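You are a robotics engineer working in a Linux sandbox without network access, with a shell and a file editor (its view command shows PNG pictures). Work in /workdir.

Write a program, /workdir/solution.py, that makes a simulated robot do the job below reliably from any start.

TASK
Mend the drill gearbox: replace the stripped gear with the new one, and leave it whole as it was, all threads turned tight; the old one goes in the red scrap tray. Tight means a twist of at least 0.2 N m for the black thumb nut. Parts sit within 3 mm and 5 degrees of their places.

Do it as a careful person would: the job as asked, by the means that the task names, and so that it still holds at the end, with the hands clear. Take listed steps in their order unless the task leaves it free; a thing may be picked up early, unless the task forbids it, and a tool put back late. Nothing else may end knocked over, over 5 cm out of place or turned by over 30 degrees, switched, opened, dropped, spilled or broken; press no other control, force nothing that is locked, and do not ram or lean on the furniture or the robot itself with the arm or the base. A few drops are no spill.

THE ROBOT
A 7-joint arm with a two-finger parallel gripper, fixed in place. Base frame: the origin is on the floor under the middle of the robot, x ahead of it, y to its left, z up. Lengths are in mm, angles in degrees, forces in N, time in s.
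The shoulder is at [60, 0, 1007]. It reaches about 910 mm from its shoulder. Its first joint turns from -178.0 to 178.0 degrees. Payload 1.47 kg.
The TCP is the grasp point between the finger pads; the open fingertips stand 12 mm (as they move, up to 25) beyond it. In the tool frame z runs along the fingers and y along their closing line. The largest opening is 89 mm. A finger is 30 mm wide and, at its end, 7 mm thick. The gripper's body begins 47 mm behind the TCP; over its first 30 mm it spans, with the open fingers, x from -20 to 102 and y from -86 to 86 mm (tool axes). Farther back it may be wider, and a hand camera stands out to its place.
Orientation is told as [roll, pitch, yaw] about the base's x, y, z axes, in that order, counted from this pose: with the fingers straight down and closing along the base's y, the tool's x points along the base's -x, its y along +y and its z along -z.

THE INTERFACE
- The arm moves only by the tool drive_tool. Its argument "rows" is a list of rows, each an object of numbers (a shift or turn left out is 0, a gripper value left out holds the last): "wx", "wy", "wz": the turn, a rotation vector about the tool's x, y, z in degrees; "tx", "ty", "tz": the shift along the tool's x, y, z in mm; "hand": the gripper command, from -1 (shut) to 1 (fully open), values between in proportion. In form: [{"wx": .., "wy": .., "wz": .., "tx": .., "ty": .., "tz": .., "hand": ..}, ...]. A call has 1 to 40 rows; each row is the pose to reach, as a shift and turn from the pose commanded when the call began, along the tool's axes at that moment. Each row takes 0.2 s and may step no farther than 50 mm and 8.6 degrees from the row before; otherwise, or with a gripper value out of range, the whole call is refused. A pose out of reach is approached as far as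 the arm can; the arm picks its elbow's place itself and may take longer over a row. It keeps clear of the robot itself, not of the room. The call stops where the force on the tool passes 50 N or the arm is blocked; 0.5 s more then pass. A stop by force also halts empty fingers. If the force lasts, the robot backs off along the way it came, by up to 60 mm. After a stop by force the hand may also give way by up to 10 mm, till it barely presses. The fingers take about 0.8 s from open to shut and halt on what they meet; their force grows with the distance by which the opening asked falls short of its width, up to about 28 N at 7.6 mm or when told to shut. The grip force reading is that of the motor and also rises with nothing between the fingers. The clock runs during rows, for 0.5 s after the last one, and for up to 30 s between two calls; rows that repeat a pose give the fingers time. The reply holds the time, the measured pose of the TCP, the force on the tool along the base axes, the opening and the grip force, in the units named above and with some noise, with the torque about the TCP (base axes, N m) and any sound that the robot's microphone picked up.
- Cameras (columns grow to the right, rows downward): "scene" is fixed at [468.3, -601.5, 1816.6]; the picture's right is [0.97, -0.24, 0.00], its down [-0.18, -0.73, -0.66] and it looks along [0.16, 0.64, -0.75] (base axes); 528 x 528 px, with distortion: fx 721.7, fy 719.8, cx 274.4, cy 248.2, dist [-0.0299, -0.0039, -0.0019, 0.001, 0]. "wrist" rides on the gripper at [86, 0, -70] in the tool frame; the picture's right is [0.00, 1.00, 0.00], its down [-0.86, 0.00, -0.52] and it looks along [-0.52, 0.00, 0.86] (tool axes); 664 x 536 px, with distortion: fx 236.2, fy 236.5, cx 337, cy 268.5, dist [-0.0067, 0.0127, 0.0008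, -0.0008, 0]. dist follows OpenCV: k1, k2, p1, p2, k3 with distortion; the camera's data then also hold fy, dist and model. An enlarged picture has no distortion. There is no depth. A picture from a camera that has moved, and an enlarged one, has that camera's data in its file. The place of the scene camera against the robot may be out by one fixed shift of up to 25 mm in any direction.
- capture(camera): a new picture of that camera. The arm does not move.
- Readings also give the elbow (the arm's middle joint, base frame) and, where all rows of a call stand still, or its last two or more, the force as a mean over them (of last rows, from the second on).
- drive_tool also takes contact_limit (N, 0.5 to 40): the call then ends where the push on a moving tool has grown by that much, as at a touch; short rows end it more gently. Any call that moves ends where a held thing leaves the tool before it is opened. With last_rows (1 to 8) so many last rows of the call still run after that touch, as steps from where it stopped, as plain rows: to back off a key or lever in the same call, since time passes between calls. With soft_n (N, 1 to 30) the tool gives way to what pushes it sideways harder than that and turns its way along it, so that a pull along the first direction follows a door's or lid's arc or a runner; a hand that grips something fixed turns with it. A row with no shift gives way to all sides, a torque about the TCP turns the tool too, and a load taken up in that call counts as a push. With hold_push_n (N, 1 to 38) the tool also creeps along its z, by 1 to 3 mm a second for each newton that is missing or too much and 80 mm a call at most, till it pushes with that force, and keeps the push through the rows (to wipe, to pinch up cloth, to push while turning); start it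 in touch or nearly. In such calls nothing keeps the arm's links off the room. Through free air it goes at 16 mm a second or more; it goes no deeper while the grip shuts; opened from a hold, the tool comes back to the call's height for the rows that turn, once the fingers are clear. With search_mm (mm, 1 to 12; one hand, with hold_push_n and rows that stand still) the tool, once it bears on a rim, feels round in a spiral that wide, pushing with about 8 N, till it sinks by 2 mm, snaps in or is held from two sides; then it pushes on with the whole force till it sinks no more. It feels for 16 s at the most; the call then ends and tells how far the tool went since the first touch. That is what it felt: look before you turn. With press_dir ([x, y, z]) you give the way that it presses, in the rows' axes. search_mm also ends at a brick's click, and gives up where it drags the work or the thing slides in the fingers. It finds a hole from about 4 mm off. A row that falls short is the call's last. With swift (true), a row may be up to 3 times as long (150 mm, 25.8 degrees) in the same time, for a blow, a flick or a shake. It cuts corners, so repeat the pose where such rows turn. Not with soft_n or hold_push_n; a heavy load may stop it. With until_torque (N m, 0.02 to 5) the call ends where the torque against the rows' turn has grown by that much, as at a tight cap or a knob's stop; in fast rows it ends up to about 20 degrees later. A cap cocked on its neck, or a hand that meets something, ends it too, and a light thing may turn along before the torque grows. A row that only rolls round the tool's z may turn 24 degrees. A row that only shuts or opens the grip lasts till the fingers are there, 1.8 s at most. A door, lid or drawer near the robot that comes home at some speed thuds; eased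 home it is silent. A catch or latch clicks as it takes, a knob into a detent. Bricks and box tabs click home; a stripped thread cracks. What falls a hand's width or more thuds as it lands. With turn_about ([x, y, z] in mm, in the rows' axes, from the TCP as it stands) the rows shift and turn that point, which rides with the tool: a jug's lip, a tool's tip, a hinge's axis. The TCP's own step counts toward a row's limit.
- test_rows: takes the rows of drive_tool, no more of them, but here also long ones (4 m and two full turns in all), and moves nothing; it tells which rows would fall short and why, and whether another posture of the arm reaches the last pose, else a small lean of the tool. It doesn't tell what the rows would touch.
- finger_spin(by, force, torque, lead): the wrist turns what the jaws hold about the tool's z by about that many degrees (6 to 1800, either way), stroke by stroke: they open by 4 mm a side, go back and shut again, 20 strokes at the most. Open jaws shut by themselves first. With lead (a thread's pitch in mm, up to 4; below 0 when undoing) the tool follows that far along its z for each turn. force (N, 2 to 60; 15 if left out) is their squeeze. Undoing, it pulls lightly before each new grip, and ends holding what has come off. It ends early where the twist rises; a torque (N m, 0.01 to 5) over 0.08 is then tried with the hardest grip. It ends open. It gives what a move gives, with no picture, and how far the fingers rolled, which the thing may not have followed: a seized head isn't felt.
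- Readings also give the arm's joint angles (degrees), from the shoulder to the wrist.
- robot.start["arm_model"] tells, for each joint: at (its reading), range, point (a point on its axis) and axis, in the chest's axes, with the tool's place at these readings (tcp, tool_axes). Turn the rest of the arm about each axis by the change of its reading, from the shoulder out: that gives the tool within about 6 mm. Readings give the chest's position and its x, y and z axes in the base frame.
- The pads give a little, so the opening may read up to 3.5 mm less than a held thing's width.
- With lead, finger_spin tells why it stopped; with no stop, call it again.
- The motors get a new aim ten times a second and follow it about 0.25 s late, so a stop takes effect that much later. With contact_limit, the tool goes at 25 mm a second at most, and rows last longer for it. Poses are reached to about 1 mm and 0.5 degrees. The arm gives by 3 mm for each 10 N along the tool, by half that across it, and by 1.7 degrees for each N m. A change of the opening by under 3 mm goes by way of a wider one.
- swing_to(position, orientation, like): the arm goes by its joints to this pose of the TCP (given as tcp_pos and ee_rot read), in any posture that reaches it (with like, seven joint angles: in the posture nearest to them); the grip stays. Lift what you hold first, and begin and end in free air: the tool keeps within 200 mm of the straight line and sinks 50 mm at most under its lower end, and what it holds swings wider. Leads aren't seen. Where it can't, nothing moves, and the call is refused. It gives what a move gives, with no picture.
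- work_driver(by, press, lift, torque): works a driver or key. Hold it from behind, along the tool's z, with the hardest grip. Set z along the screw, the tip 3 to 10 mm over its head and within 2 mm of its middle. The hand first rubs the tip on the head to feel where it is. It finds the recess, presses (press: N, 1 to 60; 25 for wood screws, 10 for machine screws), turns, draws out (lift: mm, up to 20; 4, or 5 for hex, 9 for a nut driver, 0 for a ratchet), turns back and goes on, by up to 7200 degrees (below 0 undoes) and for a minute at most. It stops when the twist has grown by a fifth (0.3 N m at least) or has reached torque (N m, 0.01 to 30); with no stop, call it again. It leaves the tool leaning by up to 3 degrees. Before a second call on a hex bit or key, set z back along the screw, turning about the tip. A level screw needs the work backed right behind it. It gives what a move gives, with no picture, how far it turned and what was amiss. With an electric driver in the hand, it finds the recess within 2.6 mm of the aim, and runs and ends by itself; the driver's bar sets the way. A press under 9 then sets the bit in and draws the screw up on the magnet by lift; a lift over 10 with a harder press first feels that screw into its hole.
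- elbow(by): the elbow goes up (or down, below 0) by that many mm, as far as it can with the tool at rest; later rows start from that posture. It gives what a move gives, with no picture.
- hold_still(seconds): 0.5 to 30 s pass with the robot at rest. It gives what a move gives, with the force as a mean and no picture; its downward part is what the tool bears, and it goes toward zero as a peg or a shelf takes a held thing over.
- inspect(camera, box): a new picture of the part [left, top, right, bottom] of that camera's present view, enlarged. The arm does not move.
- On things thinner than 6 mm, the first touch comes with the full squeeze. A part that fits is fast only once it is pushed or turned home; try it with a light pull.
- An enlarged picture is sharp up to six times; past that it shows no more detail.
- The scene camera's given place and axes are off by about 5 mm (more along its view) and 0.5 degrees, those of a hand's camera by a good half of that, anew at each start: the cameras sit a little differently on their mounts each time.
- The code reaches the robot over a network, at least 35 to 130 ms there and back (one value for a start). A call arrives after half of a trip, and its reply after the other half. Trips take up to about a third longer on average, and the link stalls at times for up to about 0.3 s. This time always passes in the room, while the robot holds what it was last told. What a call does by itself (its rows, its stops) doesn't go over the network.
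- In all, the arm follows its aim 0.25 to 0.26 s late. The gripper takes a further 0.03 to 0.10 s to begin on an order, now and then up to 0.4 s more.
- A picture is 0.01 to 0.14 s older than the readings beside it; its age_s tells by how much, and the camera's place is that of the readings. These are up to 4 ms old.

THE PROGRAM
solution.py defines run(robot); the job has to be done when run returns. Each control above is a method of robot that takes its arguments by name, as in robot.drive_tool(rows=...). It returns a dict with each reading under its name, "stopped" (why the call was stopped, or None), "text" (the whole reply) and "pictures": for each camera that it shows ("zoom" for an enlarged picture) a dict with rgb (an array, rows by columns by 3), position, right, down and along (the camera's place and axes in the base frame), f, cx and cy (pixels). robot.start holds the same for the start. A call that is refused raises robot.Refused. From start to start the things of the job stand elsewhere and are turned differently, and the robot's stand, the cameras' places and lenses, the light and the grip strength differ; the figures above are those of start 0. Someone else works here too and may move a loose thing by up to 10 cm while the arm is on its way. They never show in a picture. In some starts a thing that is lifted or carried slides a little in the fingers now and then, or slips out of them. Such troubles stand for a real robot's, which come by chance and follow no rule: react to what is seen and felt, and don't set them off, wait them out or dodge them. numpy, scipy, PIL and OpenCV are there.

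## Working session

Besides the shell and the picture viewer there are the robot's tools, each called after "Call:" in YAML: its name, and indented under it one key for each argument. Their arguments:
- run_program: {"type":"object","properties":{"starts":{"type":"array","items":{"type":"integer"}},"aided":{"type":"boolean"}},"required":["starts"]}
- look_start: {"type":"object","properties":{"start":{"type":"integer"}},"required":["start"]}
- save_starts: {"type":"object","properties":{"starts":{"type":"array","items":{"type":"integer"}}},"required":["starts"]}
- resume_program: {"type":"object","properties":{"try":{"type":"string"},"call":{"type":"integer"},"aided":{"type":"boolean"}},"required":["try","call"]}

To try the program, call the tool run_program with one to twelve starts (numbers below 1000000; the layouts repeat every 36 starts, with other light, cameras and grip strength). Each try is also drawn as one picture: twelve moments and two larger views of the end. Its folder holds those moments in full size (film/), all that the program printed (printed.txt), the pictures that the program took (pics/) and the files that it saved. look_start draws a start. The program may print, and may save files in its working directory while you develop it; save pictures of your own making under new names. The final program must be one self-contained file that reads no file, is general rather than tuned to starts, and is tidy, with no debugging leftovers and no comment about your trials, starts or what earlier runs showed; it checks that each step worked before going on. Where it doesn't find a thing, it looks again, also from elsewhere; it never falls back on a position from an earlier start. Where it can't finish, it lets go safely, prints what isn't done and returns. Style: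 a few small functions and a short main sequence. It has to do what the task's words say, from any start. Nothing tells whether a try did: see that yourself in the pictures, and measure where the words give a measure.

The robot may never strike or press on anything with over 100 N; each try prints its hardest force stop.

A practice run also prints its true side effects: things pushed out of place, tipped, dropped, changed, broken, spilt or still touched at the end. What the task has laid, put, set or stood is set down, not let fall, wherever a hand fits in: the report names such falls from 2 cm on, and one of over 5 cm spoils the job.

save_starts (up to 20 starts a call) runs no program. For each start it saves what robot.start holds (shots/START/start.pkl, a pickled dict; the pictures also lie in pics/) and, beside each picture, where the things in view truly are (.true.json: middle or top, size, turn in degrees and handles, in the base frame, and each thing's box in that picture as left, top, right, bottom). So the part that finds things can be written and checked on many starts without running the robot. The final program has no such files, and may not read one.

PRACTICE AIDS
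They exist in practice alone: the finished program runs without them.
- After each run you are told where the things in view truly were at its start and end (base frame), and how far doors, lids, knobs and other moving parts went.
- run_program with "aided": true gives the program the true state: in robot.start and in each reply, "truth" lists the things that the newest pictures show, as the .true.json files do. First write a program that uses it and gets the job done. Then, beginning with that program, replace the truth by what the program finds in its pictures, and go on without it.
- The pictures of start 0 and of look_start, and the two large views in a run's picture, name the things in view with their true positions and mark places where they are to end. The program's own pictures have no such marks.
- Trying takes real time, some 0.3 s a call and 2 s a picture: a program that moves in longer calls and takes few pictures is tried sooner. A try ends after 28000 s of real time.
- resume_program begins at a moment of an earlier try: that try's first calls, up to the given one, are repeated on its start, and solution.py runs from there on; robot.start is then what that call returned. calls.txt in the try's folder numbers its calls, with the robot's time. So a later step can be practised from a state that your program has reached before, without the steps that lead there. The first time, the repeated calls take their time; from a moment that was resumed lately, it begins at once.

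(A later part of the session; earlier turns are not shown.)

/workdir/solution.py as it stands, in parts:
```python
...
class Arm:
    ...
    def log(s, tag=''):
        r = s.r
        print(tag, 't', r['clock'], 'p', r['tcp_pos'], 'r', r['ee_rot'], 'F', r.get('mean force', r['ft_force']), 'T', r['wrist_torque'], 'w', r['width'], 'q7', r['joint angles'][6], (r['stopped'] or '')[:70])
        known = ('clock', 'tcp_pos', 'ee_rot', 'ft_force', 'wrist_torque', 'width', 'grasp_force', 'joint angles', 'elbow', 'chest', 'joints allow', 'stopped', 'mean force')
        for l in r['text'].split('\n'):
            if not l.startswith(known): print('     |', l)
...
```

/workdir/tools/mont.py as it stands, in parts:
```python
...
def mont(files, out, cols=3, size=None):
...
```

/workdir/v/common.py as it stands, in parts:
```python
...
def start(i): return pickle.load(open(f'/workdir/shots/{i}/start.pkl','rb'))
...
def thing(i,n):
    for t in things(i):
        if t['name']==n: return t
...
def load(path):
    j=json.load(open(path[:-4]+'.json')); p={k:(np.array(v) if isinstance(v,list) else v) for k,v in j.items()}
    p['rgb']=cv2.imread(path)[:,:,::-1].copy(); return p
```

View /workdir/view/a.png

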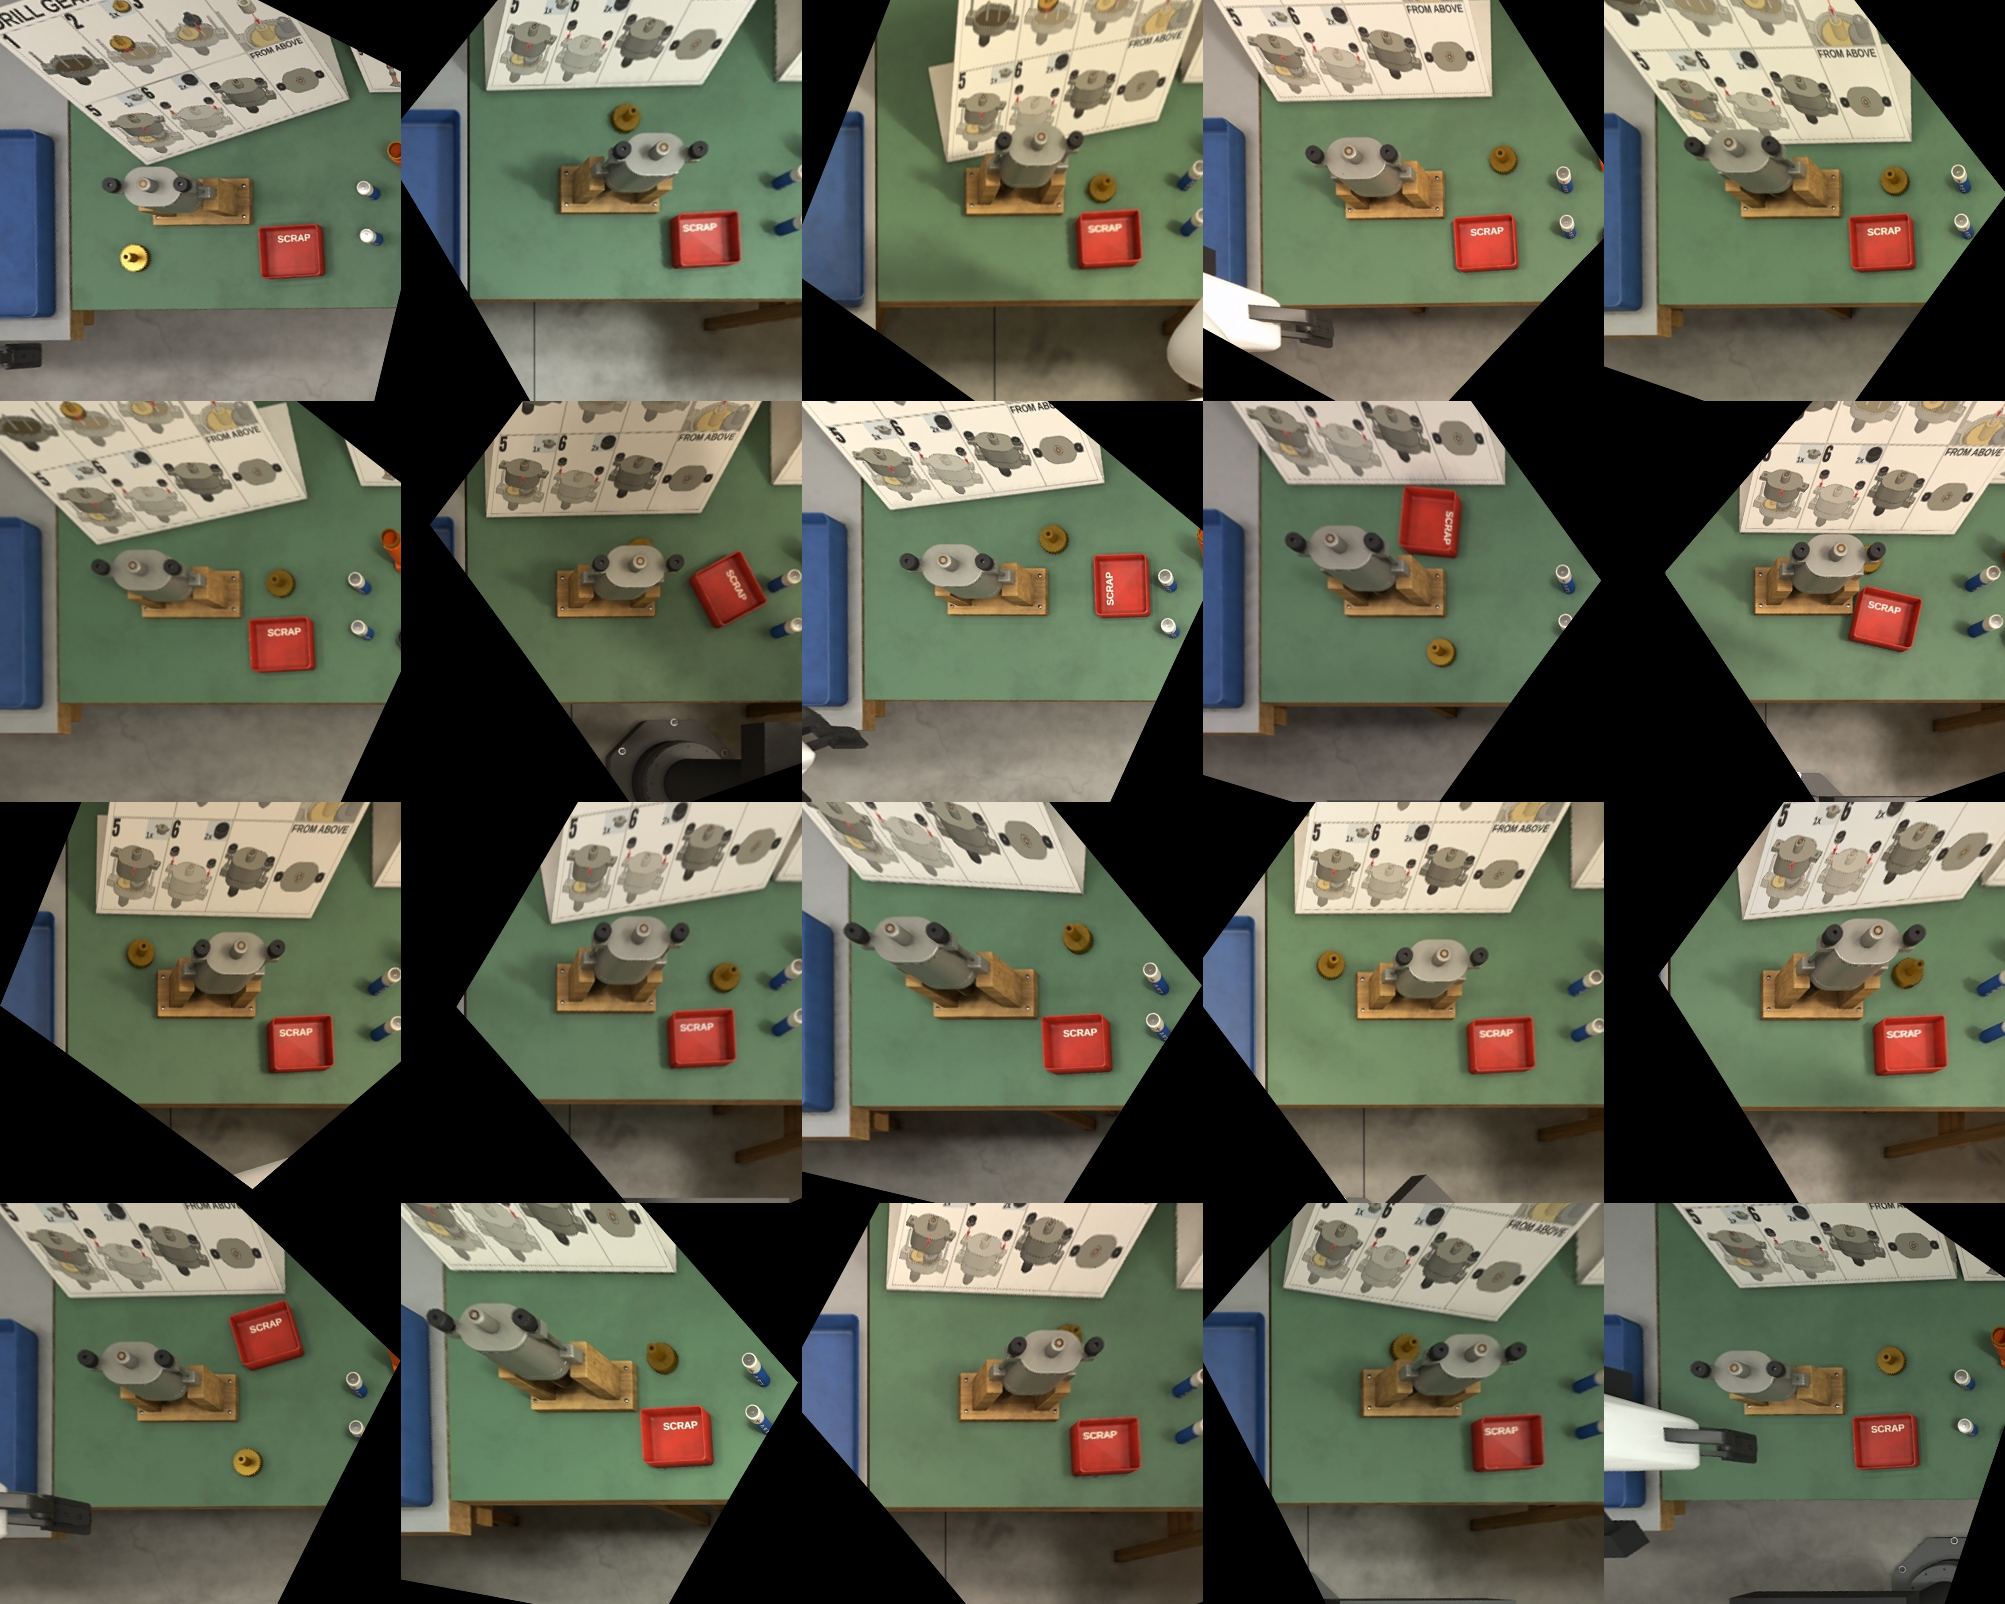

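```bash
cd /workdir && mkdir -p src && cat > src/a_view.py <<'E'
import cv2
import numpy as np
from scipy.optimize import least_squares
from scipy.spatial.transform import Rotation

BENCH = 740.0


def unit(degrees):
    return np.array([np.cos(np.radians(degrees)), np.sin(np.radians(degrees))])


def bearing(vector):
    return np.degrees(np.arctan2(vector[1], vector[0]))


def wrap(degrees, period=360.0):
    return (degrees + period / 2) % period - period / 2


def turn_by(vector):
    return Rotation.from_rotvec(vector, degrees=True).as_matrix()


def grid(half, step):
    """Offsets (x, y) of a square grid round its middle."""
    ticks = np.arange(-round(half / step), round(half / step) + 1) * step
    return np.stack(np.meshgrid(ticks, ticks, indexing='ij'), -1)


def spread(image, kernel):
    return cv2.filter2D(np.float32(image), -1, np.float32(kernel), borderType=cv2.BORDER_CONSTANT)


def share(image, region):
    """The share of the region that the image covers, for the region laid on every cell."""
    return spread(image, region / region.sum())


def peak(score):
    return np.unravel_index(np.argmax(score), score.shape)


class View:
    """A picture with its camera; mount is the camera's shift and turn from its given place."""

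    def __init__(self, picture, mount=np.zeros(6)):
        self.picture = picture
        self.rgb = np.float32(picture['rgb'])
        axes = np.column_stack([picture['right'], picture['down'], picture['along']])
        self.position = picture['position'] + axes @ mount[:3]
        self.axes = axes @ turn_by(mount[3:])

    def pixels(self, points):
        picture = self.picture
        x, y, z = np.moveaxis((points - self.position) @ self.axes, -1, 0)
        x, y = x / np.maximum(z, 1), y / np.maximum(z, 1)
        k1, k2, p1, p2, k3 = picture.get('dist', np.zeros(5))
        r2 = np.minimum(x * x + y * y, 4)
        gain = 1 + r2 * (k1 + r2 * (k2 + r2 * k3))
        u = x * gain + 2 * p1 * x * y + p2 * (r2 + 2 * x * x)
        v = y * gain + 2 * p2 * x * y + p1 * (r2 + 2 * y * y)
        return np.stack([picture['cx'] + picture['f'] * u, picture['cy'] + picture.get('fy', picture['f']) * v], -1)

    def flat(self, image, places, z):
        """The image as it falls on the places (x, y) of a level plane."""
        points = np.concatenate([places, np.full(places.shape[:-1] + (1,), z)], -1)
        return cv2.remap(np.float32(image), np.float32(self.pixels(points)), None, cv2.INTER_LINEAR)

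    def colours(self):
        """Masks of the colours that matter, with the green mat as the standard of light."""
        rgb = cv2.GaussianBlur(self.rgb, (0, 0), 0.6) + 2
        greenish = rgb[..., 1] > 1.1 * np.maximum(rgb[..., 0], rgb[..., 2])
        standard = np.median(rgb[greenish], 0) if greenish.mean() > 0.01 else np.full(3, 120.0)
        r, g, b = np.moveaxis(rgb / standard * [0.78, 1, 0.78], -1, 0)
        mat = (g > 1.13 * r) & (g > 1.13 * b) & (g < 1.7 * r) & (g > 0.2)
        plain = ~mat & (np.maximum(r, b) < 1.25 * np.minimum(r, b)) & (g < 1.25 * r) & (r < 1.25 * g)
        return dict(mat=mat, plain=plain, dark=np.maximum(r, g) < 0.68, grey=plain & (g > 0.7),
                    wood=(r > 1.1 * g) & (r < 1.7 * g) & (g > 1.2 * b), red=(r > 1.7 * g) & (b > 0.7 * g))


def spot_gearbox(view, near, half, step):
    """The best match for two black nuts beside a grey cover over a wooden base: score, place, long axis."""
    places, masks = near + grid(half, step), view.colours()
    dark = view.flat(masks['dark'], places, BENCH + 141)
    grey = view.flat(masks['grey'], places, BENCH + 128)
    wood = view.flat(masks['wood'], places, BENCH + 10)
    mat = view.flat(masks['mat'], places, BENCH)
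    offsets, best = grid(130, step), (0, near, 0)
    for axis in np.arange(0, 180, step):
        along, across = offsets @ unit(axis), np.abs(offsets @ unit(axis + 90))
        base = (np.abs(along) < 95) & (across < 40)
        score = (share(dark, np.hypot(along - 61, across) < 13) * share(dark, np.hypot(along + 61, across) < 13)
                 * share(grey, np.hypot(np.maximum(np.abs(along) - 12, 0), across) < 34)
                 * np.minimum(share(wood, base) / 0.15, 1)
                 * np.minimum(share(mat, (np.abs(along) < 125) & (across < 100) & ~base) / 0.25, 1))
        if score.max() > best[0]:
            best = score.max(), places[peak(score)], axis
    return best
E
cat > v/t2.py <<'E'
from common import *
import time
exec(open('/workdir/src/a_view.py').read())
ims=[]
for i in range(20):
    s=start(i); c=thing(i,'gearbox cover')
    for cam in ('scene','wrist'):
        v=View(s['pictures'][cam]); t=time.time()
        sc,p,ax=spot_gearbox(v,np.array([300.,0]),850,5)
        print(i,cam,round(float(sc),2),p-c['centre'][:2],wrap(ax-c['yaw'],180).round(),round(time.time()-t,2),end=' | ')
        if i%2==0:
            m=v.colours(); o=np.zeros(v.rgb.shape,np.uint8)+np.uint8([90,0,90])
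            for k,col in (('mat',(0,160,0)),('plain',(120,120,120)),('grey',(220,220,220)),('wood',(0,150,220)),('red',(0,0,255))): o[m[k]]=col
            o[m['dark']]//=3
            ims.append(cv2.resize(o,(400,400),interpolation=cv2.INTER_AREA))
    print()
mont(ims,'/workdir/view/a.png',5)
E
cd v && python3 t2.py
```

```text
0 scene 0.81 [ -5. -10.] 0.0 0.95 | 0 wrist 0.89 [-5.  0.] 0.0 0.93 | 
1 scene 0.83 [15. -5.] 0.0 0.93 | 1 wrist 0.66 [ 30. -20.] -40.0 0.92 | 
2 scene 0.83 [ 10. -20.] 0.0 0.92 | 2 wrist 0.62 [ 30. 105.] 45.0 0.92 | 
3 scene 0.88 [ 5. 10.] 0.0 0.91 | 3 wrist 0.9 [-10.   0.] -5.0 0.91 | 
4 scene 0.84 [ 5. 20.] 0.0 0.91 | 4 wrist 0.77 [20.  5.] 25.0 0.92 | 
5 scene 0.9 [10. 10.] 0.0 0.91 | 5 wrist 0.55 [45. 15.] 50.0 0.91 | 
6 scene 0.84 [10. -5.] 0.0 0.92 | 6 wrist 0.29 [ -5. -10.] 0.0 0.92 | 
7 scene 0.93 [13. -7.] 0.0 0.9 | 7 wrist 0.83 [  8. -12.] -30.0 0.91 | 
8 scene 0.85 [10. 10.] 0.0 0.91 | 8 wrist 0.86 [ 0. 10.] 0.0 0.93 | 
9 scene 0.88 [15.  5.] 0.0 0.91 | 9 wrist 0.47 [-5. -5.] 0.0 0.92 | 
10 scene 0.82 [10. -5.] 0.0 0.93 | 10 wrist 0.83 [-5. -5.] 0.0 0.96 | 
11 scene 0.84 [20. -5.] 0.0 0.94 | 11 wrist 0.91 [ 0. -5.] 0.0 0.95 | 
12 scene 0.87 [10. 25.] 0.0 0.94 | 12 wrist 0.45 [40. 25.] 50.0 0.95 | 
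13 scene 0.87 [7. 9.] 0.0 0.93 | 13 wrist 0.92 [-3.  4.] 0.0 0.95 | 
14 scene 0.86 [ 10. -10.] -5.0 0.96 | 14 wrist 0.91 [-10.   0.] 0.0 0.97 | 
15 scene 0.92 [10. 20.] 0.0 0.95 | 15 wrist 0.97 [-15.   0.] 5.0 0.97 | 
16 scene 0.89 [30. 30.] 5.0 0.96 | 16 wrist 0.86 [0. 5.] -5.0 0.96 | 
17 scene 0.88 [ 10. -10.] 0.0 0.97 | 17 wrist 0.8 [-5. -5.] 0.0 0.94 | 
18 scene 0.81 [ 15. -10.] 0.0 0.91 | 18 wrist 0.94 [-10.   0.] 0.0 0.93 | 
19 scene 0.87 [20. 15.] 0.0 0.93 | 19 wrist 0.95 [-5.  0.] 0.0 0.96 | 
```

View /workdir/view/a.png

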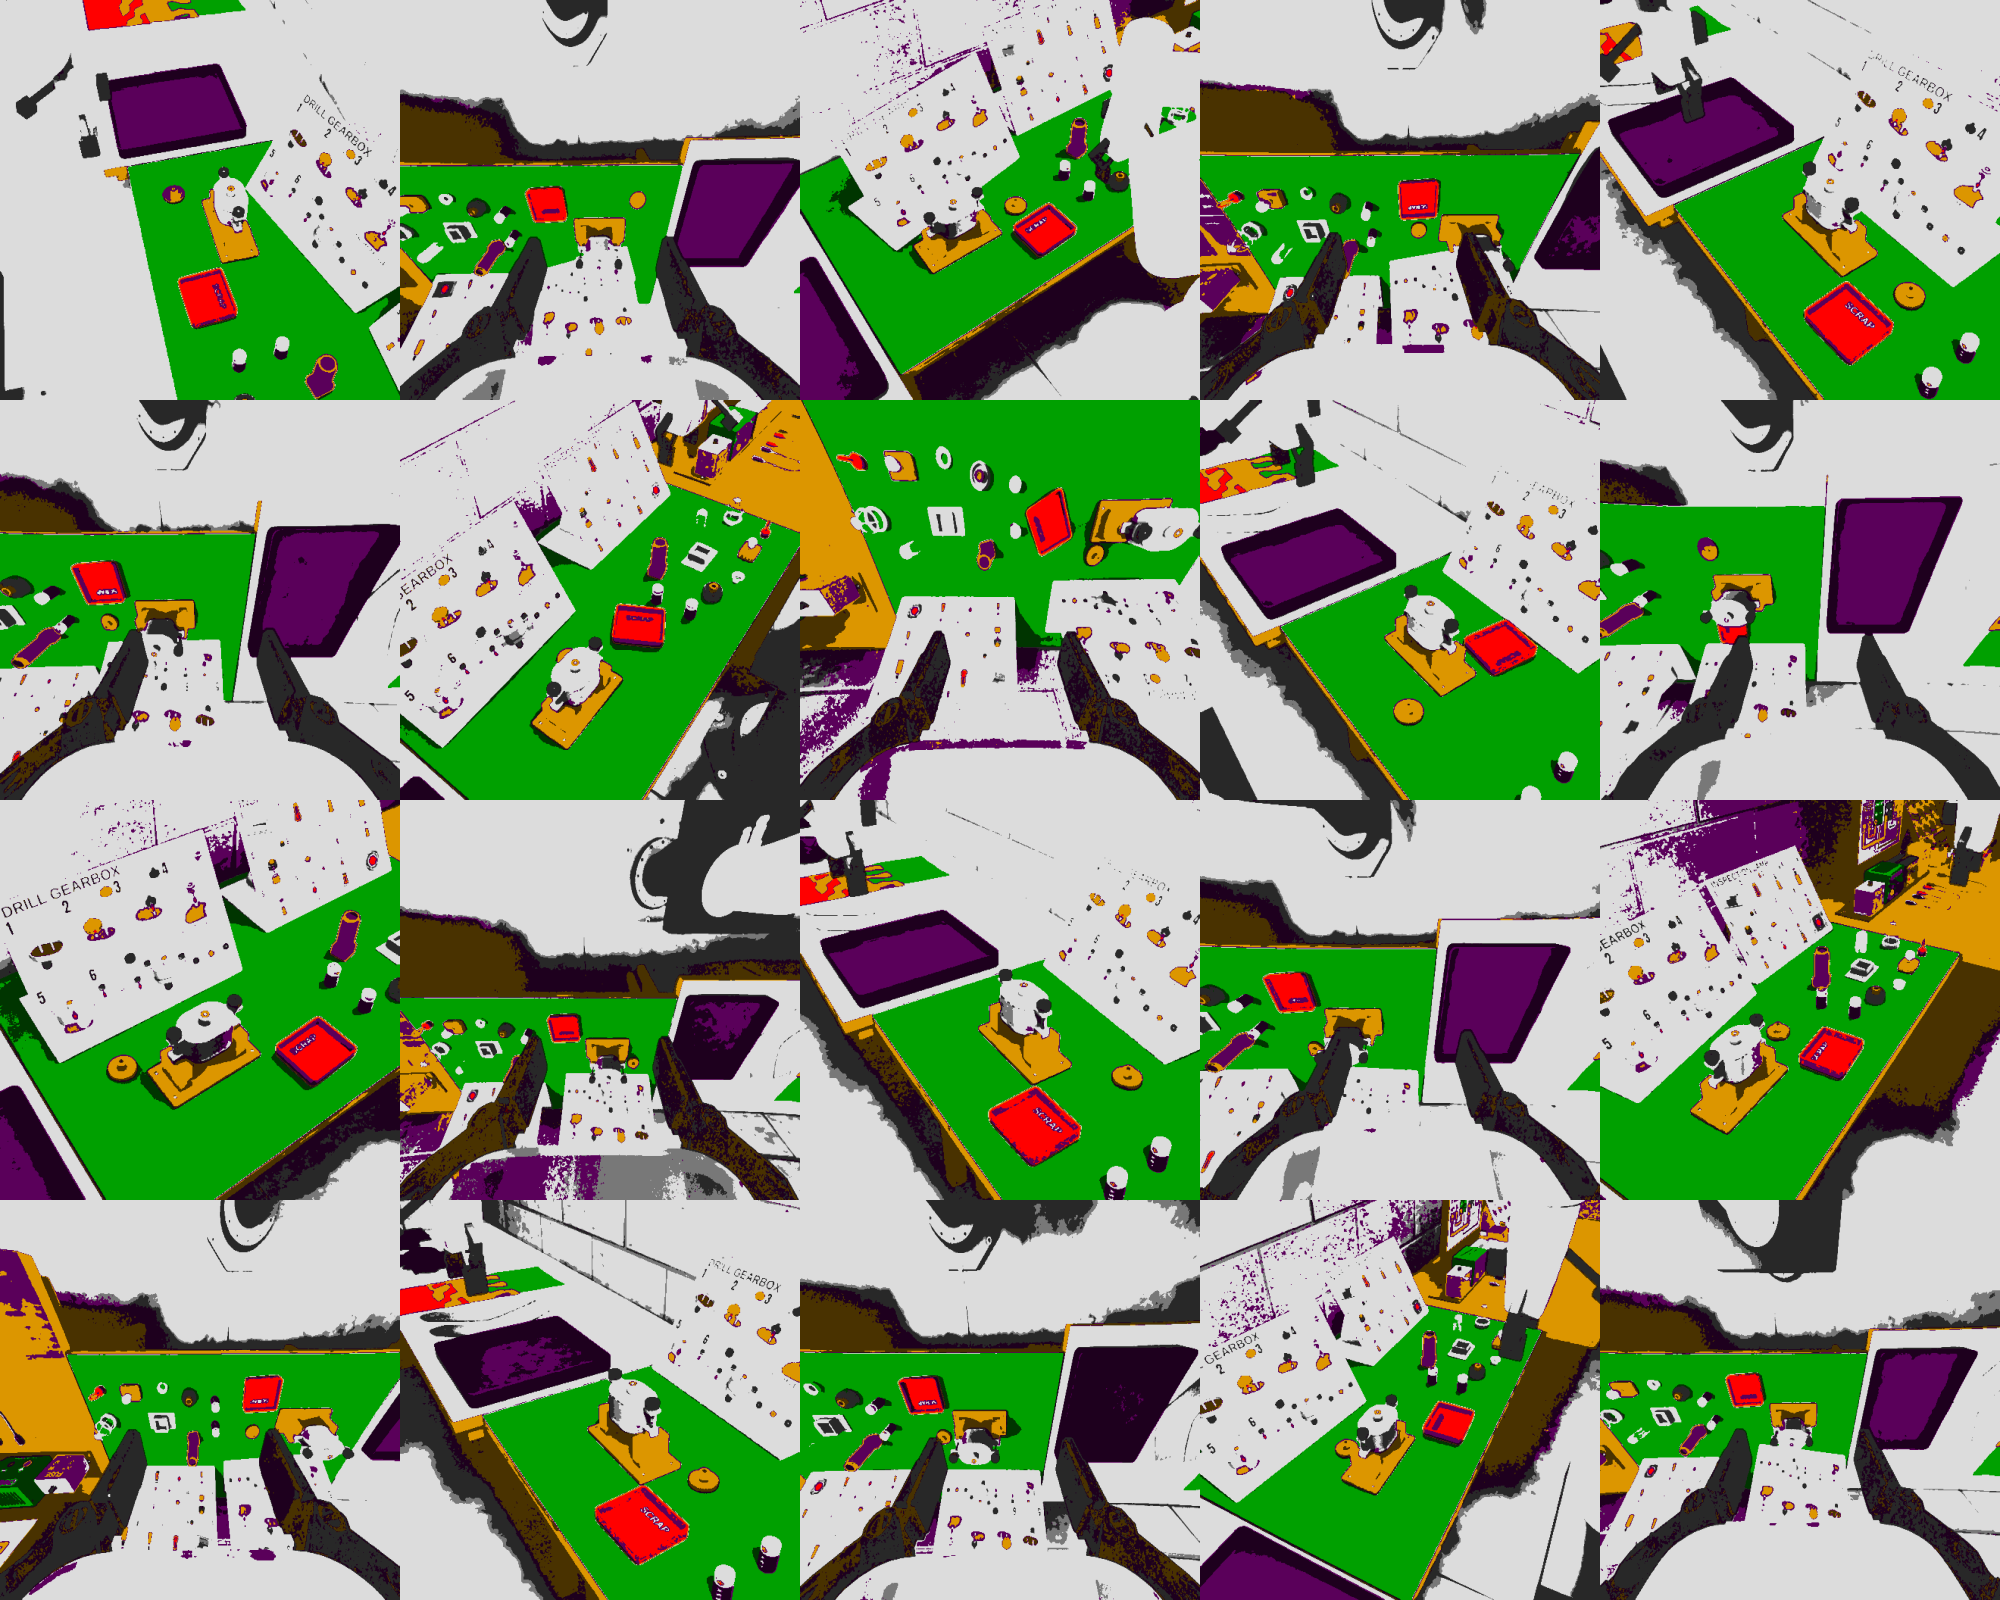

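```bash
cd /workdir && cat runs/*/printed.txt | grep -o "| .*" | sed 's/[0-9.-]\+/N/g' | sort | uniq -c | sort -rn | head -30; ls runs/021_start0; grep -h "stopped" runs/*/calls.txt | sed 's/[0-9.-]\+/N/g' | cut -c1-300 | sort | uniq -c | sort -rn | head -20; head -c 1500 runs/021_start0/calls.txt; echo; cat runs/019_start0/printed.txt | cut -c1-220 | head -40
```

```text
     31 | joints allow a turn about the tool's z of: [N, N]
     16 | mean force: [N, N, N]
      9 | strokes: N
      9 | fingers rolled: N
      8 | stops so far: N, the hardest at N N
      2 | out of reach, approached as far as the arm can: row N (row N: joint N at its end (N is at the shoulder); short by N mm and N degrees)
      1 | stopped: it has come off its thread and is still held
      1 | stopped in row N: the force on the tool changed by as much as was asked; the commanded pose now lies on the row's line, as far along as the tool got
      1 | out of reach, approached as far as the arm can: row N (row N: the arm is stretched; short by N mm and N degrees)
calls.txt
film
film.png
pics
printed.txt
solution.py
1 2.6 s swing_to
2 3.6 s drive_tool
3 3.7 s inspect
4 5.3 s drive_tool
5 5.3 s inspect
6 6.7 s drive_tool
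7 6.8 s inspect
8 8.2 s drive_tool
9 9.2 s drive_tool
10 9.3 s inspect

3 -128.5 0.28 0.16 25.6 [([715.0, 119.0, 875.0], -171.0)] 
3 -131.6 0.36 0.16 25.6 [([715.0, 119.0, 875.0], -173.0)] 
3 -134.5 0.39 0.16 25.7 [([715.0, 119.0, 875.0], -175.0)] 
3 -137.6 0.28 0.18 25.7 [([715.0, 119.0, 875.0], -177.0)] 
3 -140.8 0.26 0.14 25.7 [([715.0, 119.0, 875.0], -178.0)] 
3 -143.7 0.3 0.17 26.0 [([715.0, 119.0, 875.0], -178.0)] 
3 -146.7 0.25 0.16 26.0 [([715.0, 119.0, 875.0], -179.0)] 
3 -149.7 0.21 0.11 26.0 [([715.0, 119.0, 875.0], -180.0)] 
3 -152.9 0.14 0.11 26.0 [([715.0, 119.0, 875.0], 180.0)] 
-3 -150.7 -0.16 -0.04 26.0 [([715.0, 119.0, 875.0], -179.0)] 
-3 -147.7 -0.22 -0.07 26.0 [([715.0, 119.0, 875.0], -178.0)] 
-3 -144.3 -0.17 -0.04 26.0 [([715.0, 119.0, 875.0], -177.0)] 
-3 -141.3 -0.11 -0.04 26.0 [([715.0, 119.0, 875.0], -177.0)] 
-3 -138.4 -0.09 -0.05 25.6 [([715.0, 119.0, 875.0], -176.0)] 
-3 -135.3 -0.02 0.04 25.6 [([715.0, 119.0, 875.0], -176.0)] 
-3 -132.3 -0.14 -0.05 25.1 [([715.0, 119.0, 875.0], -176.0)] 
-3 -129.6 -0.18 -0.08 25.1 [([715.0, 119.0, 875.0], -175.0)] 
-3 -126.7 -0.28 -0.08 25.1 [([715.0, 119.0, 875.0], -173.0)] 
-3 -123.4 -0.19 -0.12 25.1 [([715.0, 119.0, 875.0], -170.0)] 
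-3 -120.8 -0.17 -0.09 25.1 [([715.0, 119.0, 875.0], -167.0)] 
-3 -117.8 -0.17 -0.07 25.1 [([715.0, 119.0, 875.0], -164.0)] 
```

```bash
cd /workdir
cat > src/b_arm.py <<'E'


SHOULDER = np.array([60.0, 0.0, 1007.0])
CAMERA = dict(position=[86, 0, -70], right=[0, 1, 0], down=[-0.856, 0, -0.517], along=[-0.517, 0, 0.856])


def azimuth(place):
    return bearing(place[:2] - SHOULDER[:2])


def least_lean(position):
    """How far the tool has to lean toward the robot for the arm to reach the position."""
    out, up = np.linalg.norm(position[:2] - SHOULDER[:2]), position[2] - SHOULDER[2]
    for lean in range(45):
        c, s = unit(lean)
        if np.hypot(out * c + up * s - 76, out * s - up * c - 246.7) < 644:
            break
    return lean


def tool_axes(position, heading, lean=0):
    """The tool's axes with its camera toward the heading and its top leaning toward the robot."""
    level = turn_by([0, 0, heading]) @ np.diag([1.0, -1.0, -1.0])
    return turn_by(np.r_[unit(azimuth(position) - 90) * lean, 0]) @ level


class Arm:
    """Moves in base coordinates. It keeps the commanded pose (aim, axes) beside the measured one."""

    def __init__(self, robot):
        self.robot, self.mount = robot, np.zeros(6)
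        self.read(robot.hold_still(seconds=0.5))
        self.accept()

    def read(self, reply):
        self.reply, self.position, self.width = reply, np.array(reply['tcp_pos']), reply['width']
        self.measured = Rotation.from_euler('xyz', reply['ee_rot'], degrees=True).as_matrix() @ np.diag([-1, 1, -1])
        return reply

    def accept(self):
        """Take the measured pose for the commanded one."""
        self.aim, self.axes = self.position, self.measured
        straight = azimuth(self.aim) - self.reply['joint angles'][6]
        self.heading = straight + wrap(bearing(self.axes[:, 1]) + 90 - straight)
        self.lean = np.degrees(np.arcsin(self.axes[:2, 2] @ unit(azimuth(self.aim))))

    def row(self, position, axes):
        turn = Rotation.from_matrix(self.axes.T @ axes).as_rotvec(degrees=True)
        values = np.r_[self.axes.T @ (position - self.aim), turn]
        return dict(zip(('tx', 'ty', 'tz', 'wx', 'wy', 'wz'), map(float, values)))

    def move(self, position, heading=None, lean=0, step=40, opening=None, **options):
        """Go in a straight line. Returns why the move was stopped, or None."""
        position = np.array(position, float)
        start = np.r_[self.aim, self.heading, self.lean]
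        end = np.r_[position, self.heading if heading is None else heading, max(lean, least_lean(position))]
        way = end - start
        count = int(max(np.linalg.norm(way[:3]) / step, np.hypot(way[3], way[4] * 1.5) / 7.5)) + 1
        poses = np.linspace(start, end, count + 1)[1:]
        for leg in np.array_split(poses, -(-count // 22)):
            rows = [self.row(pose[:3], tool_axes(pose[:3], *pose[3:])) for pose in leg]
            if opening is not None:
                rows = [dict(row, hand=hand(opening)) for row in rows]
            stopped = self.read(self.robot.drive_tool(rows=rows, **options))['stopped']
            if stopped and "row's line" not in stopped:
                self.accept()
                return stopped
            pose = start + way * ((self.position - start[:3]) @ way[:3] / (way[:3] @ way[:3])) if stopped else leg[-1]
            self.aim, self.heading, self.lean = pose[:3], pose[3], pose[4]
            self.axes = tool_axes(self.aim, self.heading, self.lean)
            if stopped:
                return stopped

    def look(self, point=None, radius=None):
        """A picture from the hand; enlarged to the given radius round a point, if there is one."""
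        if point is None:
            return View(self.robot.capture(camera='wrist')['pictures']['wrist'], self.mount)
        lens = self.robot.start['pictures']['wrist']
        camera = {key: self.measured @ value for key, value in CAMERA.items()}
        camera['position'] += self.position
        middle = View(dict(lens, **camera), self.mount).pixels(point)
        height, width = lens['rgb'].shape[:2]
        half = max(lens['f'] * radius / ((point - camera['position']) @ camera['along']), height / 12)
        half = np.minimum([half * width / height, half], [width / 2, height / 2])
        middle = np.clip(middle, half, [width, height] - half)
        box = [int(edge) for edge in np.r_[middle - half, middle + half]]
        return View(self.robot.inspect(camera='wrist', box=box)['pictures']['zoom'], self.mount)


def hand(opening):
    return float(np.clip(2 * opening / 89 - 1, -1, 1))
E
cat > dev/s1.py <<'E'


import pickle
np.set_printoptions(precision=1, suppress=True, linewidth=200)
def run(robot):
    arm = Arm(robot); log = []
    def keep(tag, v): log.append((tag, v.picture, arm.reply)); return v
    sc, g, ax = spot_gearbox(View(robot.start['pictures']['scene']), np.array([300., 0]), 850, 5)
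    az = azimuth(g); out = az + wrap(ax + 90 - az, 180)
    side = 1 if arm.heading > az else -1
    arm.move([*g, 1040], out + side * 90)
    q0 = arm.reply['joint angles']
    arm.read(robot.elbow(by=300))
    print(q0, arm.reply['joint angles'], arm.position - arm.aim, arm.reply['clock'])
    v = keep('wide0', arm.look())
    sc, g, ax = spot_gearbox(v, g, 200, 2); print(sc, g, ax)
    top = np.r_[g, BENCH + 146]
    for k, h in enumerate((side * 90, 0, -side * 90)):
        if k:
            arm.move([*g, 1020], out + h); keep(f'wide{k}', arm.look())
        keep(f'hi{k}', arm.look(top, 80))
    for k, (h, lean) in enumerate(((-side * 90, 0), (-side * 90, 20), (0, 0), (side * 90, 20), (side * 90, 0))):
        p = top + np.r_[-unit(az) * np.sin(np.radians(lean)), np.cos(np.radians(lean))] * 50
        arm.move(p, out + h, lean); keep(f'lo{k}', arm.look(top, 80))
        print(arm.position - arm.aim, end=' ')
    print(arm.reply['joint angles'], arm.reply['clock'])
    pickle.dump(dict(log=log, g=g, ax=ax, truth=robot.start.get('truth')), open('log.pkl', 'wb'))
E
cat > build.sh <<'E'
#!/bin/bash
cd /workdir; cat src/*.py "$@" > solution.py; python3 -c "import ast;ast.parse(open('/workdir/solution.py').read())"
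E
chmod +x build.sh; ./build.sh dev/s1.py
```

```text
(no output)
```

Call:
run_program:
  starts: [0,1,2,6,7,8,10,13]
  aided: true

```text
start 0: the program ran to its end; ended at 27 s after 21 calls; force stops 0; side effects: none; picture: runs/022_start0/film.png
truly, at the start (base frame, mm): new gear middle [606.0, 314.0, 754.0], turned -102.0 degrees; gearbox cover middle [715.0, 180.0, 858.0], turned -90.0 degrees; black thumb nut middle [715.0, 241.0, 875.0], turned -90.0 degrees; black thumb nut middle [715.0, 119.0, 875.0], turned -90.0 degrees; scrap top [615.0, 0.0, 744.0], turned -87.0 degrees; red scrap tray middle [615.0, 0.0, 752.0], turned -87.0 degrees
truly, at the end (base frame, mm): new gear middle [606.0, 314.0, 754.0], turned -102.0 degrees; gearbox cover middle [715.0, 180.0, 858.0], turned -90.0 degrees; black thumb nut middle [715.0, 241.0, 875.0], turned -90.0 degrees; black thumb nut middle [715.0, 119.0, 875.0], turned -90.0 degrees; scrap top [615.0, 0.0, 744.0], turned -87.0 degrees; red scrap tray middle [615.0, 0.0, 752.0], turned -87.0 degrees; dry cell middle [640.0, -160.0, 765.0], turned -65.0 degrees; dry cell middle [730.0, -155.0, 765.0], turned -90.0 degrees; gearbox leaflet middle [943.0, 119.0, 873.0], turned -73.0 degrees; lamp head middle [625.0, -250.0, 758.0], turned 90.0 degrees; lamp handle middle [780.0, -240.0, 794.0], turned -78.0 degrees
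[30.8, 49.5, -43.2, 40.1, 32.4, 94.0, -85.6] [28.0, 48.0, -34.7, 40.0, 25.8, 92.8, -83.7] [0.2 2.8 0.7] 6.6
0.04559334 [552. 110.] 114
[ 0.6 -0.1 -1.1] [ 0.6 -0.9  0.5] [ 0.6 -0.3 -0.2] [ 0.7 -1.   1. ] [-0.7  0.  -0.2] [122.6, -34.0, -97.2, 110.5, -36.5, 69.0, -51.5] 26.4

start 1: the program ran to its end; ended at 29 s after 21 calls; force stops 0; side effects: none; picture: runs/022_start1/film.png
truly, at the start (base frame, mm): new gear middle [854.0, 97.0, 754.0], turned -167.0 degrees; gearbox cover middle [715.0, 130.0, 858.0], turned -90.0 degrees; black thumb nut middle [715.0, 191.0, 875.0], turned -90.0 degrees; black thumb nut middle [715.0, 69.0, 875.0], turned -90.0 degrees; scrap top [615.0, -50.0, 744.0], turned -87.0 degrees; red scrap tray middle [615.0, -50.0, 752.0], turned -87.0 degrees; dry cell middle [640.0, -210.0, 765.0], turned -65.0 degrees
truly, at the end (base frame, mm): new gear middle [854.0, 97.0, 754.0], turned -167.0 degrees; gearbox cover middle [715.0, 130.0, 858.0], turned -90.0 degrees; black thumb nut middle [715.0, 191.0, 875.0], turned -90.0 degrees; black thumb nut middle [715.0, 69.0, 875.0], turned -90.0 degrees; scrap top [615.0, -50.0, 744.0], turned -87.0 degrees; red scrap tray middle [615.0, -50.0, 752.0], turned -87.0 degrees; gearbox leaflet middle [1011.0, 160.0, 873.0], turned -89.0 degrees; dry cell middle [730.0, -205.0, 765.0], turned -90.0 degrees; dry cell middle [640.0, -210.0, 765.0], turned -65.0 degrees
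[173.0, -51.4, -130.5, 39.6, -38.1, 93.2, -67.6] [173.0, -51.4, -130.5, 39.6, -38.2, 93.2, -67.7] [-0.2  0.2  0.5] 6.8
0.29113886 [706. 137.] 58
[-0.7  0.1  0.5] [0.2 0.9 0.3] [ 0.   0.3 -0.4] [0.1 0.5 0.6] [0.1 1.1 0.5] [159.8, -60.1, -109.7, 59.5, -54.6, 90.0, -56.1] 28.4

start 2: the program ran to its end; ended at 26 s after 21 calls; force stops 0; side effects: none; picture: runs/022_start2/film.png
truly, at the start (base frame, mm): new gear middle [670.0, 58.0, 754.0], turned -96.0 degrees; gearbox cover middle [665.0, 230.0, 858.0], turned -90.0 degrees; black thumb nut middle [665.0, 291.0, 875.0], turned -90.0 degrees; black thumb nut middle [665.0, 169.0, 875.0], turned -90.0 degrees; scrap top [565.0, 50.0, 744.0], turned -87.0 degrees; red scrap tray middle [565.0, 50.0, 752.0], turned -87.0 degrees; dry cell middle [590.0, -110.0, 765.0], turned -65.0 degrees; lamp head middle [575.0, -200.0, 758.0], turned 90.0 degrees; dry cell middle [680.0, -105.0, 765.0], turned -90.0 degrees; reflector middle [545.0, -290.0, 748.0], turned 90.0 degrees
truly, at the end (base frame, mm): new gear middle [670.0, 58.0, 754.0], turned -96.0 degrees; gearbox cover middle [665.0, 230.0, 858.0], turned -90.0 degrees; black thumb nut middle [665.0, 291.0, 875.0], turned -90.0 degrees; black thumb nut middle [665.0, 169.0, 875.0], turned -90.0 degrees; gearbox leaflet middle [858.0, 173.0, 873.0], turned -79.0 degrees; red scrap tray middle [565.0, 50.0, 752.0], turned -87.0 degrees; lamp handle middle [730.0, -190.0, 794.0], turned -78.0 degrees
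[-139.8, -53.4, 117.3, 40.7, 46.8, 102.1, 93.8] [-139.5, -53.3, 117.2, 41.2, 46.8, 101.8, 93.6] [ 1.  -1.3 -0.3] 7.0
0.7902376 [669. 228.] 90
[-0.1  0.  -0.3] [ 0.5  0.  -0.1] [ 0.1 -0.1  0.5] [-0.1  0.   0.7] [ 1.3 -0.3  1.2] [-125.4, -56.8, 112.4, 64.1, 50.8, 87.2, 88.2] 26.3

start 6: the program ran to its end; ended at 27 s after 21 calls; force stops 0; side effects: none; picture: runs/022_start6/film.png
truly, at the start (base frame, mm): new gear middle [496.0, 461.0, 754.0], turned 122.0 degrees; gearbox cover middle [415.0, 530.0, 858.0], turned -90.0 degrees; black thumb nut middle [415.0, 591.0, 875.0], turned -90.0 degrees; black thumb nut middle [415.0, 469.0, 875.0], turned -90.0 degrees; scrap top [418.0, 296.0, 744.0], turned -152.0 degrees; lamp handle middle [480.0, 110.0, 794.0], turned -78.0 degrees; dry cell middle [430.0, 195.0, 765.0], turned -90.0 degrees; dry cell middle [340.0, 190.0, 765.0], turned -65.0 degrees; lamp head middle [325.0, 100.0, 758.0], turned 90.0 degrees; red scrap tray middle [418.0, 296.0, 752.0], turned -152.0 degrees; reflector middle [295.0, 10.0, 748.0], turned 90.0 degrees
truly, at the end (base frame, mm): new gear middle [496.0, 461.0, 754.0], turned 122.0 degrees; gearbox cover middle [415.0, 530.0, 858.0], turned -90.0 degrees; black thumb nut middle [415.0, 591.0, 875.0], turned -90.0 degrees; black thumb nut middle [415.0, 469.0, 875.0], turned -90.0 degrees; scrap top [418.0, 296.0, 744.0], turned -152.0 degrees; gearbox leaflet middle [666.0, 553.0, 873.0], turned -89.0 degrees; red scrap tray middle [418.0, 296.0, 752.0], turned -152.0 degrees; dry cell middle [430.0, 195.0, 765.0], turned -90.0 degrees; dry cell middle [340.0, 190.0, 765.0], turned -65.0 degrees; lamp handle middle [480.0, 110.0, 794.0],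 turned -78.0 degrees
[78.2, 45.7, -50.5, 49.7, 33.6, 96.1, -48.3] [66.7, 39.6, -22.6, 50.5, 14.1, 92.0, -40.4] [-1.4  0.6  2. ] 6.9
0.06634815 [437. 525.] 88
[-1.8  0.6  0.5] [-0.1  0.1  1.2] [-0.2  0.4  0.3] [-0.9  0.   0.4] [0.3 0.1 1. ] [65.5, 38.6, -17.5, 69.1, 11.3, 73.9, -41.4] 26.7

start 7: the program ran to its end; ended at 25 s after 21 calls; force stops 0; side effects: none; picture: runs/022_start7/film.png
truly, at the start (base frame, mm): new gear middle [593.0, -492.0, 754.0], turned 88.0 degrees; gearbox cover middle [597.0, -343.0, 858.0], turned -135.0 degrees; black thumb nut middle [641.0, -300.0, 875.0], turned -135.0 degrees; black thumb nut middle [554.0, -386.0, 875.0], turned -135.0 degrees; scrap top [431.0, -523.0, 744.0], turned -43.0 degrees
truly, at the end (base frame, mm): new gear middle [593.0, -492.0, 754.0], turned 88.0 degrees; gearbox cover middle [597.0, -343.0, 858.0], turned -135.0 degrees; black thumb nut middle [641.0, -300.0, 875.0], turned -135.0 degrees; black thumb nut middle [554.0, -386.0, 875.0], turned -135.0 degrees; scrap top [431.0, -523.0, 744.0], turned -43.0 degrees; gearbox leaflet middle [807.0, -532.0, 873.0], turned -128.0 degrees; red scrap tray middle [431.0, -523.0, 752.0], turned -43.0 degrees; dry cell middle [371.0, -591.0, 765.0], turned -135.0 degrees; dry cell middle [304.0, -530.0, 765.0], turned -110.0 degrees
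[-50.6, 51.2, 52.2, 39.2, -38.6, 100.5, 115.1] [-42.0, 45.3, 24.0, 41.3, -16.8, 95.7, 108.6] [ 1.3  2.9 -0.2] 6.0
0.21201396 [ 596. -342.] 44
[-0.3 -0.5  1. ] [0.3 0.1 0. ] [ 0.7  0.  -0.2] [-0.4  0.3 -0.3] [-0.5 -0.9  0.4] [-45.9, 36.1, 19.7, 73.6, -12.3, 72.2, 109.0] 24.8

start 8: the program ran to its end; ended at 26 s after 21 calls; force stops 0; side effects: none; picture: runs/022_start8/film.png
truly, at the start (base frame, mm): new gear middle [450.0, -9.0, 754.0], turned -110.0 degrees; gearbox cover middle [565.0, 80.0, 858.0], turned -90.0 degrees; black thumb nut middle [565.0, 141.0, 875.0], turned -90.0 degrees; black thumb nut middle [565.0, 19.0, 875.0], turned -90.0 degrees; scrap top [696.0, 7.0, 744.0], turned 175.0 degrees
truly, at the end (base frame, mm): new gear middle [450.0, -9.0, 754.0], turned -110.0 degrees; gearbox cover middle [565.0, 80.0, 858.0], turned -90.0 degrees; black thumb nut middle [565.0, 141.0, 875.0], turned -90.0 degrees; black thumb nut middle [565.0, 19.0, 875.0], turned -90.0 degrees; scrap top [696.0, 7.0, 744.0], turned 175.0 degrees; red scrap tray middle [696.0, 7.0, 752.0], turned 175.0 degrees; gearbox leaflet middle [874.0, 80.0, 873.0], turned -90.0 degrees; dry cell middle [580.0, -255.0, 765.0], turned -90.0 degrees; dry cell middle [490.0, -260.0, 765.0], turned -65.0 degrees
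[22.2, 9.0, -13.5, 94.1, 2.1, 77.2, -81.5] [22.3, 8.9, -13.5, 94.3, 2.0, 77.1, -81.6] [0.1 0.2 0.2] 6.3
0.06767977 [581.  82.] 80
[-0.1  0.4 -0.7] [-0.3  0.6 -0.7] [-0.2 -0.4 -0.2] [-0.2  0.2  0.7] [-0.4 -0.4  0.7] [28.0, 13.2, -20.8, 106.5, 5.2, 61.3, -84.9] 25.4

start 10: the program ran to its end; ended at 27 s after 21 calls; force stops 0; side effects: none; picture: runs/022_start10/film.png
truly, at the start (base frame, mm): new gear middle [644.0, -193.0, 754.0], turned -59.0 degrees; gearbox cover middle [565.0, -320.0, 858.0], turned -90.0 degrees; black thumb nut middle [565.0, -259.0, 875.0], turned -90.0 degrees; black thumb nut middle [565.0, -381.0, 875.0], turned -90.0 degrees; scrap top [465.0, -500.0, 744.0], turned -87.0 degrees
truly, at the end (base frame, mm): new gear middle [644.0, -193.0, 754.0], turned -59.0 degrees; gearbox cover middle [565.0, -320.0, 858.0], turned -90.0 degrees; black thumb nut middle [565.0, -259.0, 875.0], turned -90.0 degrees; black thumb nut middle [565.0, -381.0, 875.0], turned -90.0 degrees; scrap top [465.0, -500.0, 744.0], turned -87.0 degrees; gearbox leaflet middle [815.0, -318.0, 873.0], turned -91.0 degrees; red scrap tray middle [465.0, -500.0, 752.0], turned -87.0 degrees
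[-45.8, 29.5, 20.6, 66.5, -10.0, 85.8, 63.0] [-45.9, 29.3, 20.6, 67.0, -9.9, 85.3, 63.0] [-0.6  0.5  0.1] 6.4
0.74541813 [ 569. -319.] 90
[ 1.7 -0.4  0.3] [-0.2 -0.2 -0.4] [0.2 0.7 0.6] [-0.  -0.2 -0.1] [0.5 0.4 0.7] [-49.4, 28.5, 22.6, 85.9, -11.6, 68.0, 65.0] 26.6

start 13: the program ran to its end; ended at 24 s after 21 calls; force stops 0; side effects: none; picture: runs/022_start13/film.png
truly, at the start (base frame, mm): new gear middle [319.0, 637.0, 754.0], turned 146.0 degrees; gearbox cover middle [378.0, 491.0, 858.0], turned -45.0 degrees; black thumb nut middle [335.0, 535.0, 875.0], turned -45.0 degrees; black thumb nut middle [421.0, 448.0, 875.0], turned -45.0 degrees; scrap top [435.0, 293.0, 744.0], turned -42.0 degrees; red scrap tray middle [435.0, 293.0, 752.0], turned -42.0 degrees; dry cell middle [566.0, 198.0, 765.0], turned -20.0 degrees
truly, at the end (base frame, mm): new gear middle [319.0, 637.0, 754.0], turned 146.0 degrees; gearbox cover middle [378.0, 491.0, 858.0], turned -45.0 degrees; black thumb nut middle [335.0, 535.0, 875.0], turned -45.0 degrees; black thumb nut middle [421.0, 448.0, 875.0], turned -45.0 degrees; scrap top [435.0, 293.0, 744.0], turned -42.0 degrees; gearbox leaflet middle [559.0, 678.0, 873.0], turned -45.0 degrees; red scrap tray middle [435.0, 293.0, 752.0], turned -42.0 degrees; dry cell middle [626.0, 265.0, 765.0], turned -45.0 degrees; dry cell middle [566.0, 198.0, 765.0], turned -20.0 degrees
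[49.9, 25.7, 10.1, 71.1, -4.3, 83.8, -75.5] [49.9, 25.7, 10.1, 71.2, -4.3, 83.7, -75.5] [ 0.   1.3 -0.2] 5.6
0.0688394 [369. 496.] 104
[-0.6  1.1  1.5] [0.1 0.1 0. ] [ 0.9  0.  -0.2] [-0.3  0.2 -0.2] [ 0.  0. -1.] [53.4, 23.5, 5.8, 91.4, -2.6, 65.1, -75.2] 24.3
```

```bash
ls /workdir/runs | tail -8
```

```text
022_start0
022_start1
022_start10
022_start13
022_start2
022_start6
022_start7
022_start8
```

```bash
cd /workdir/v && cat > t3.py <<'E'
from common import *
exec(open('/workdir/src/a_view.py').read())
ims=[]
for i in (0,1,2,6,7,8,10,13):
    L=pickle.load(open(f'/workdir/runs/022_start{i}/log.pkl','rb'))
    d={t:p for t,p,r in L['log']}
    ims+= [d['wide0']['rgb'][:,:,::-1], d['wide1']['rgb'][:,:,::-1]]
mont(ims,'/workdir/view/a.png',4,498)
E
python3 t3.py
```

```text
(no output)
```

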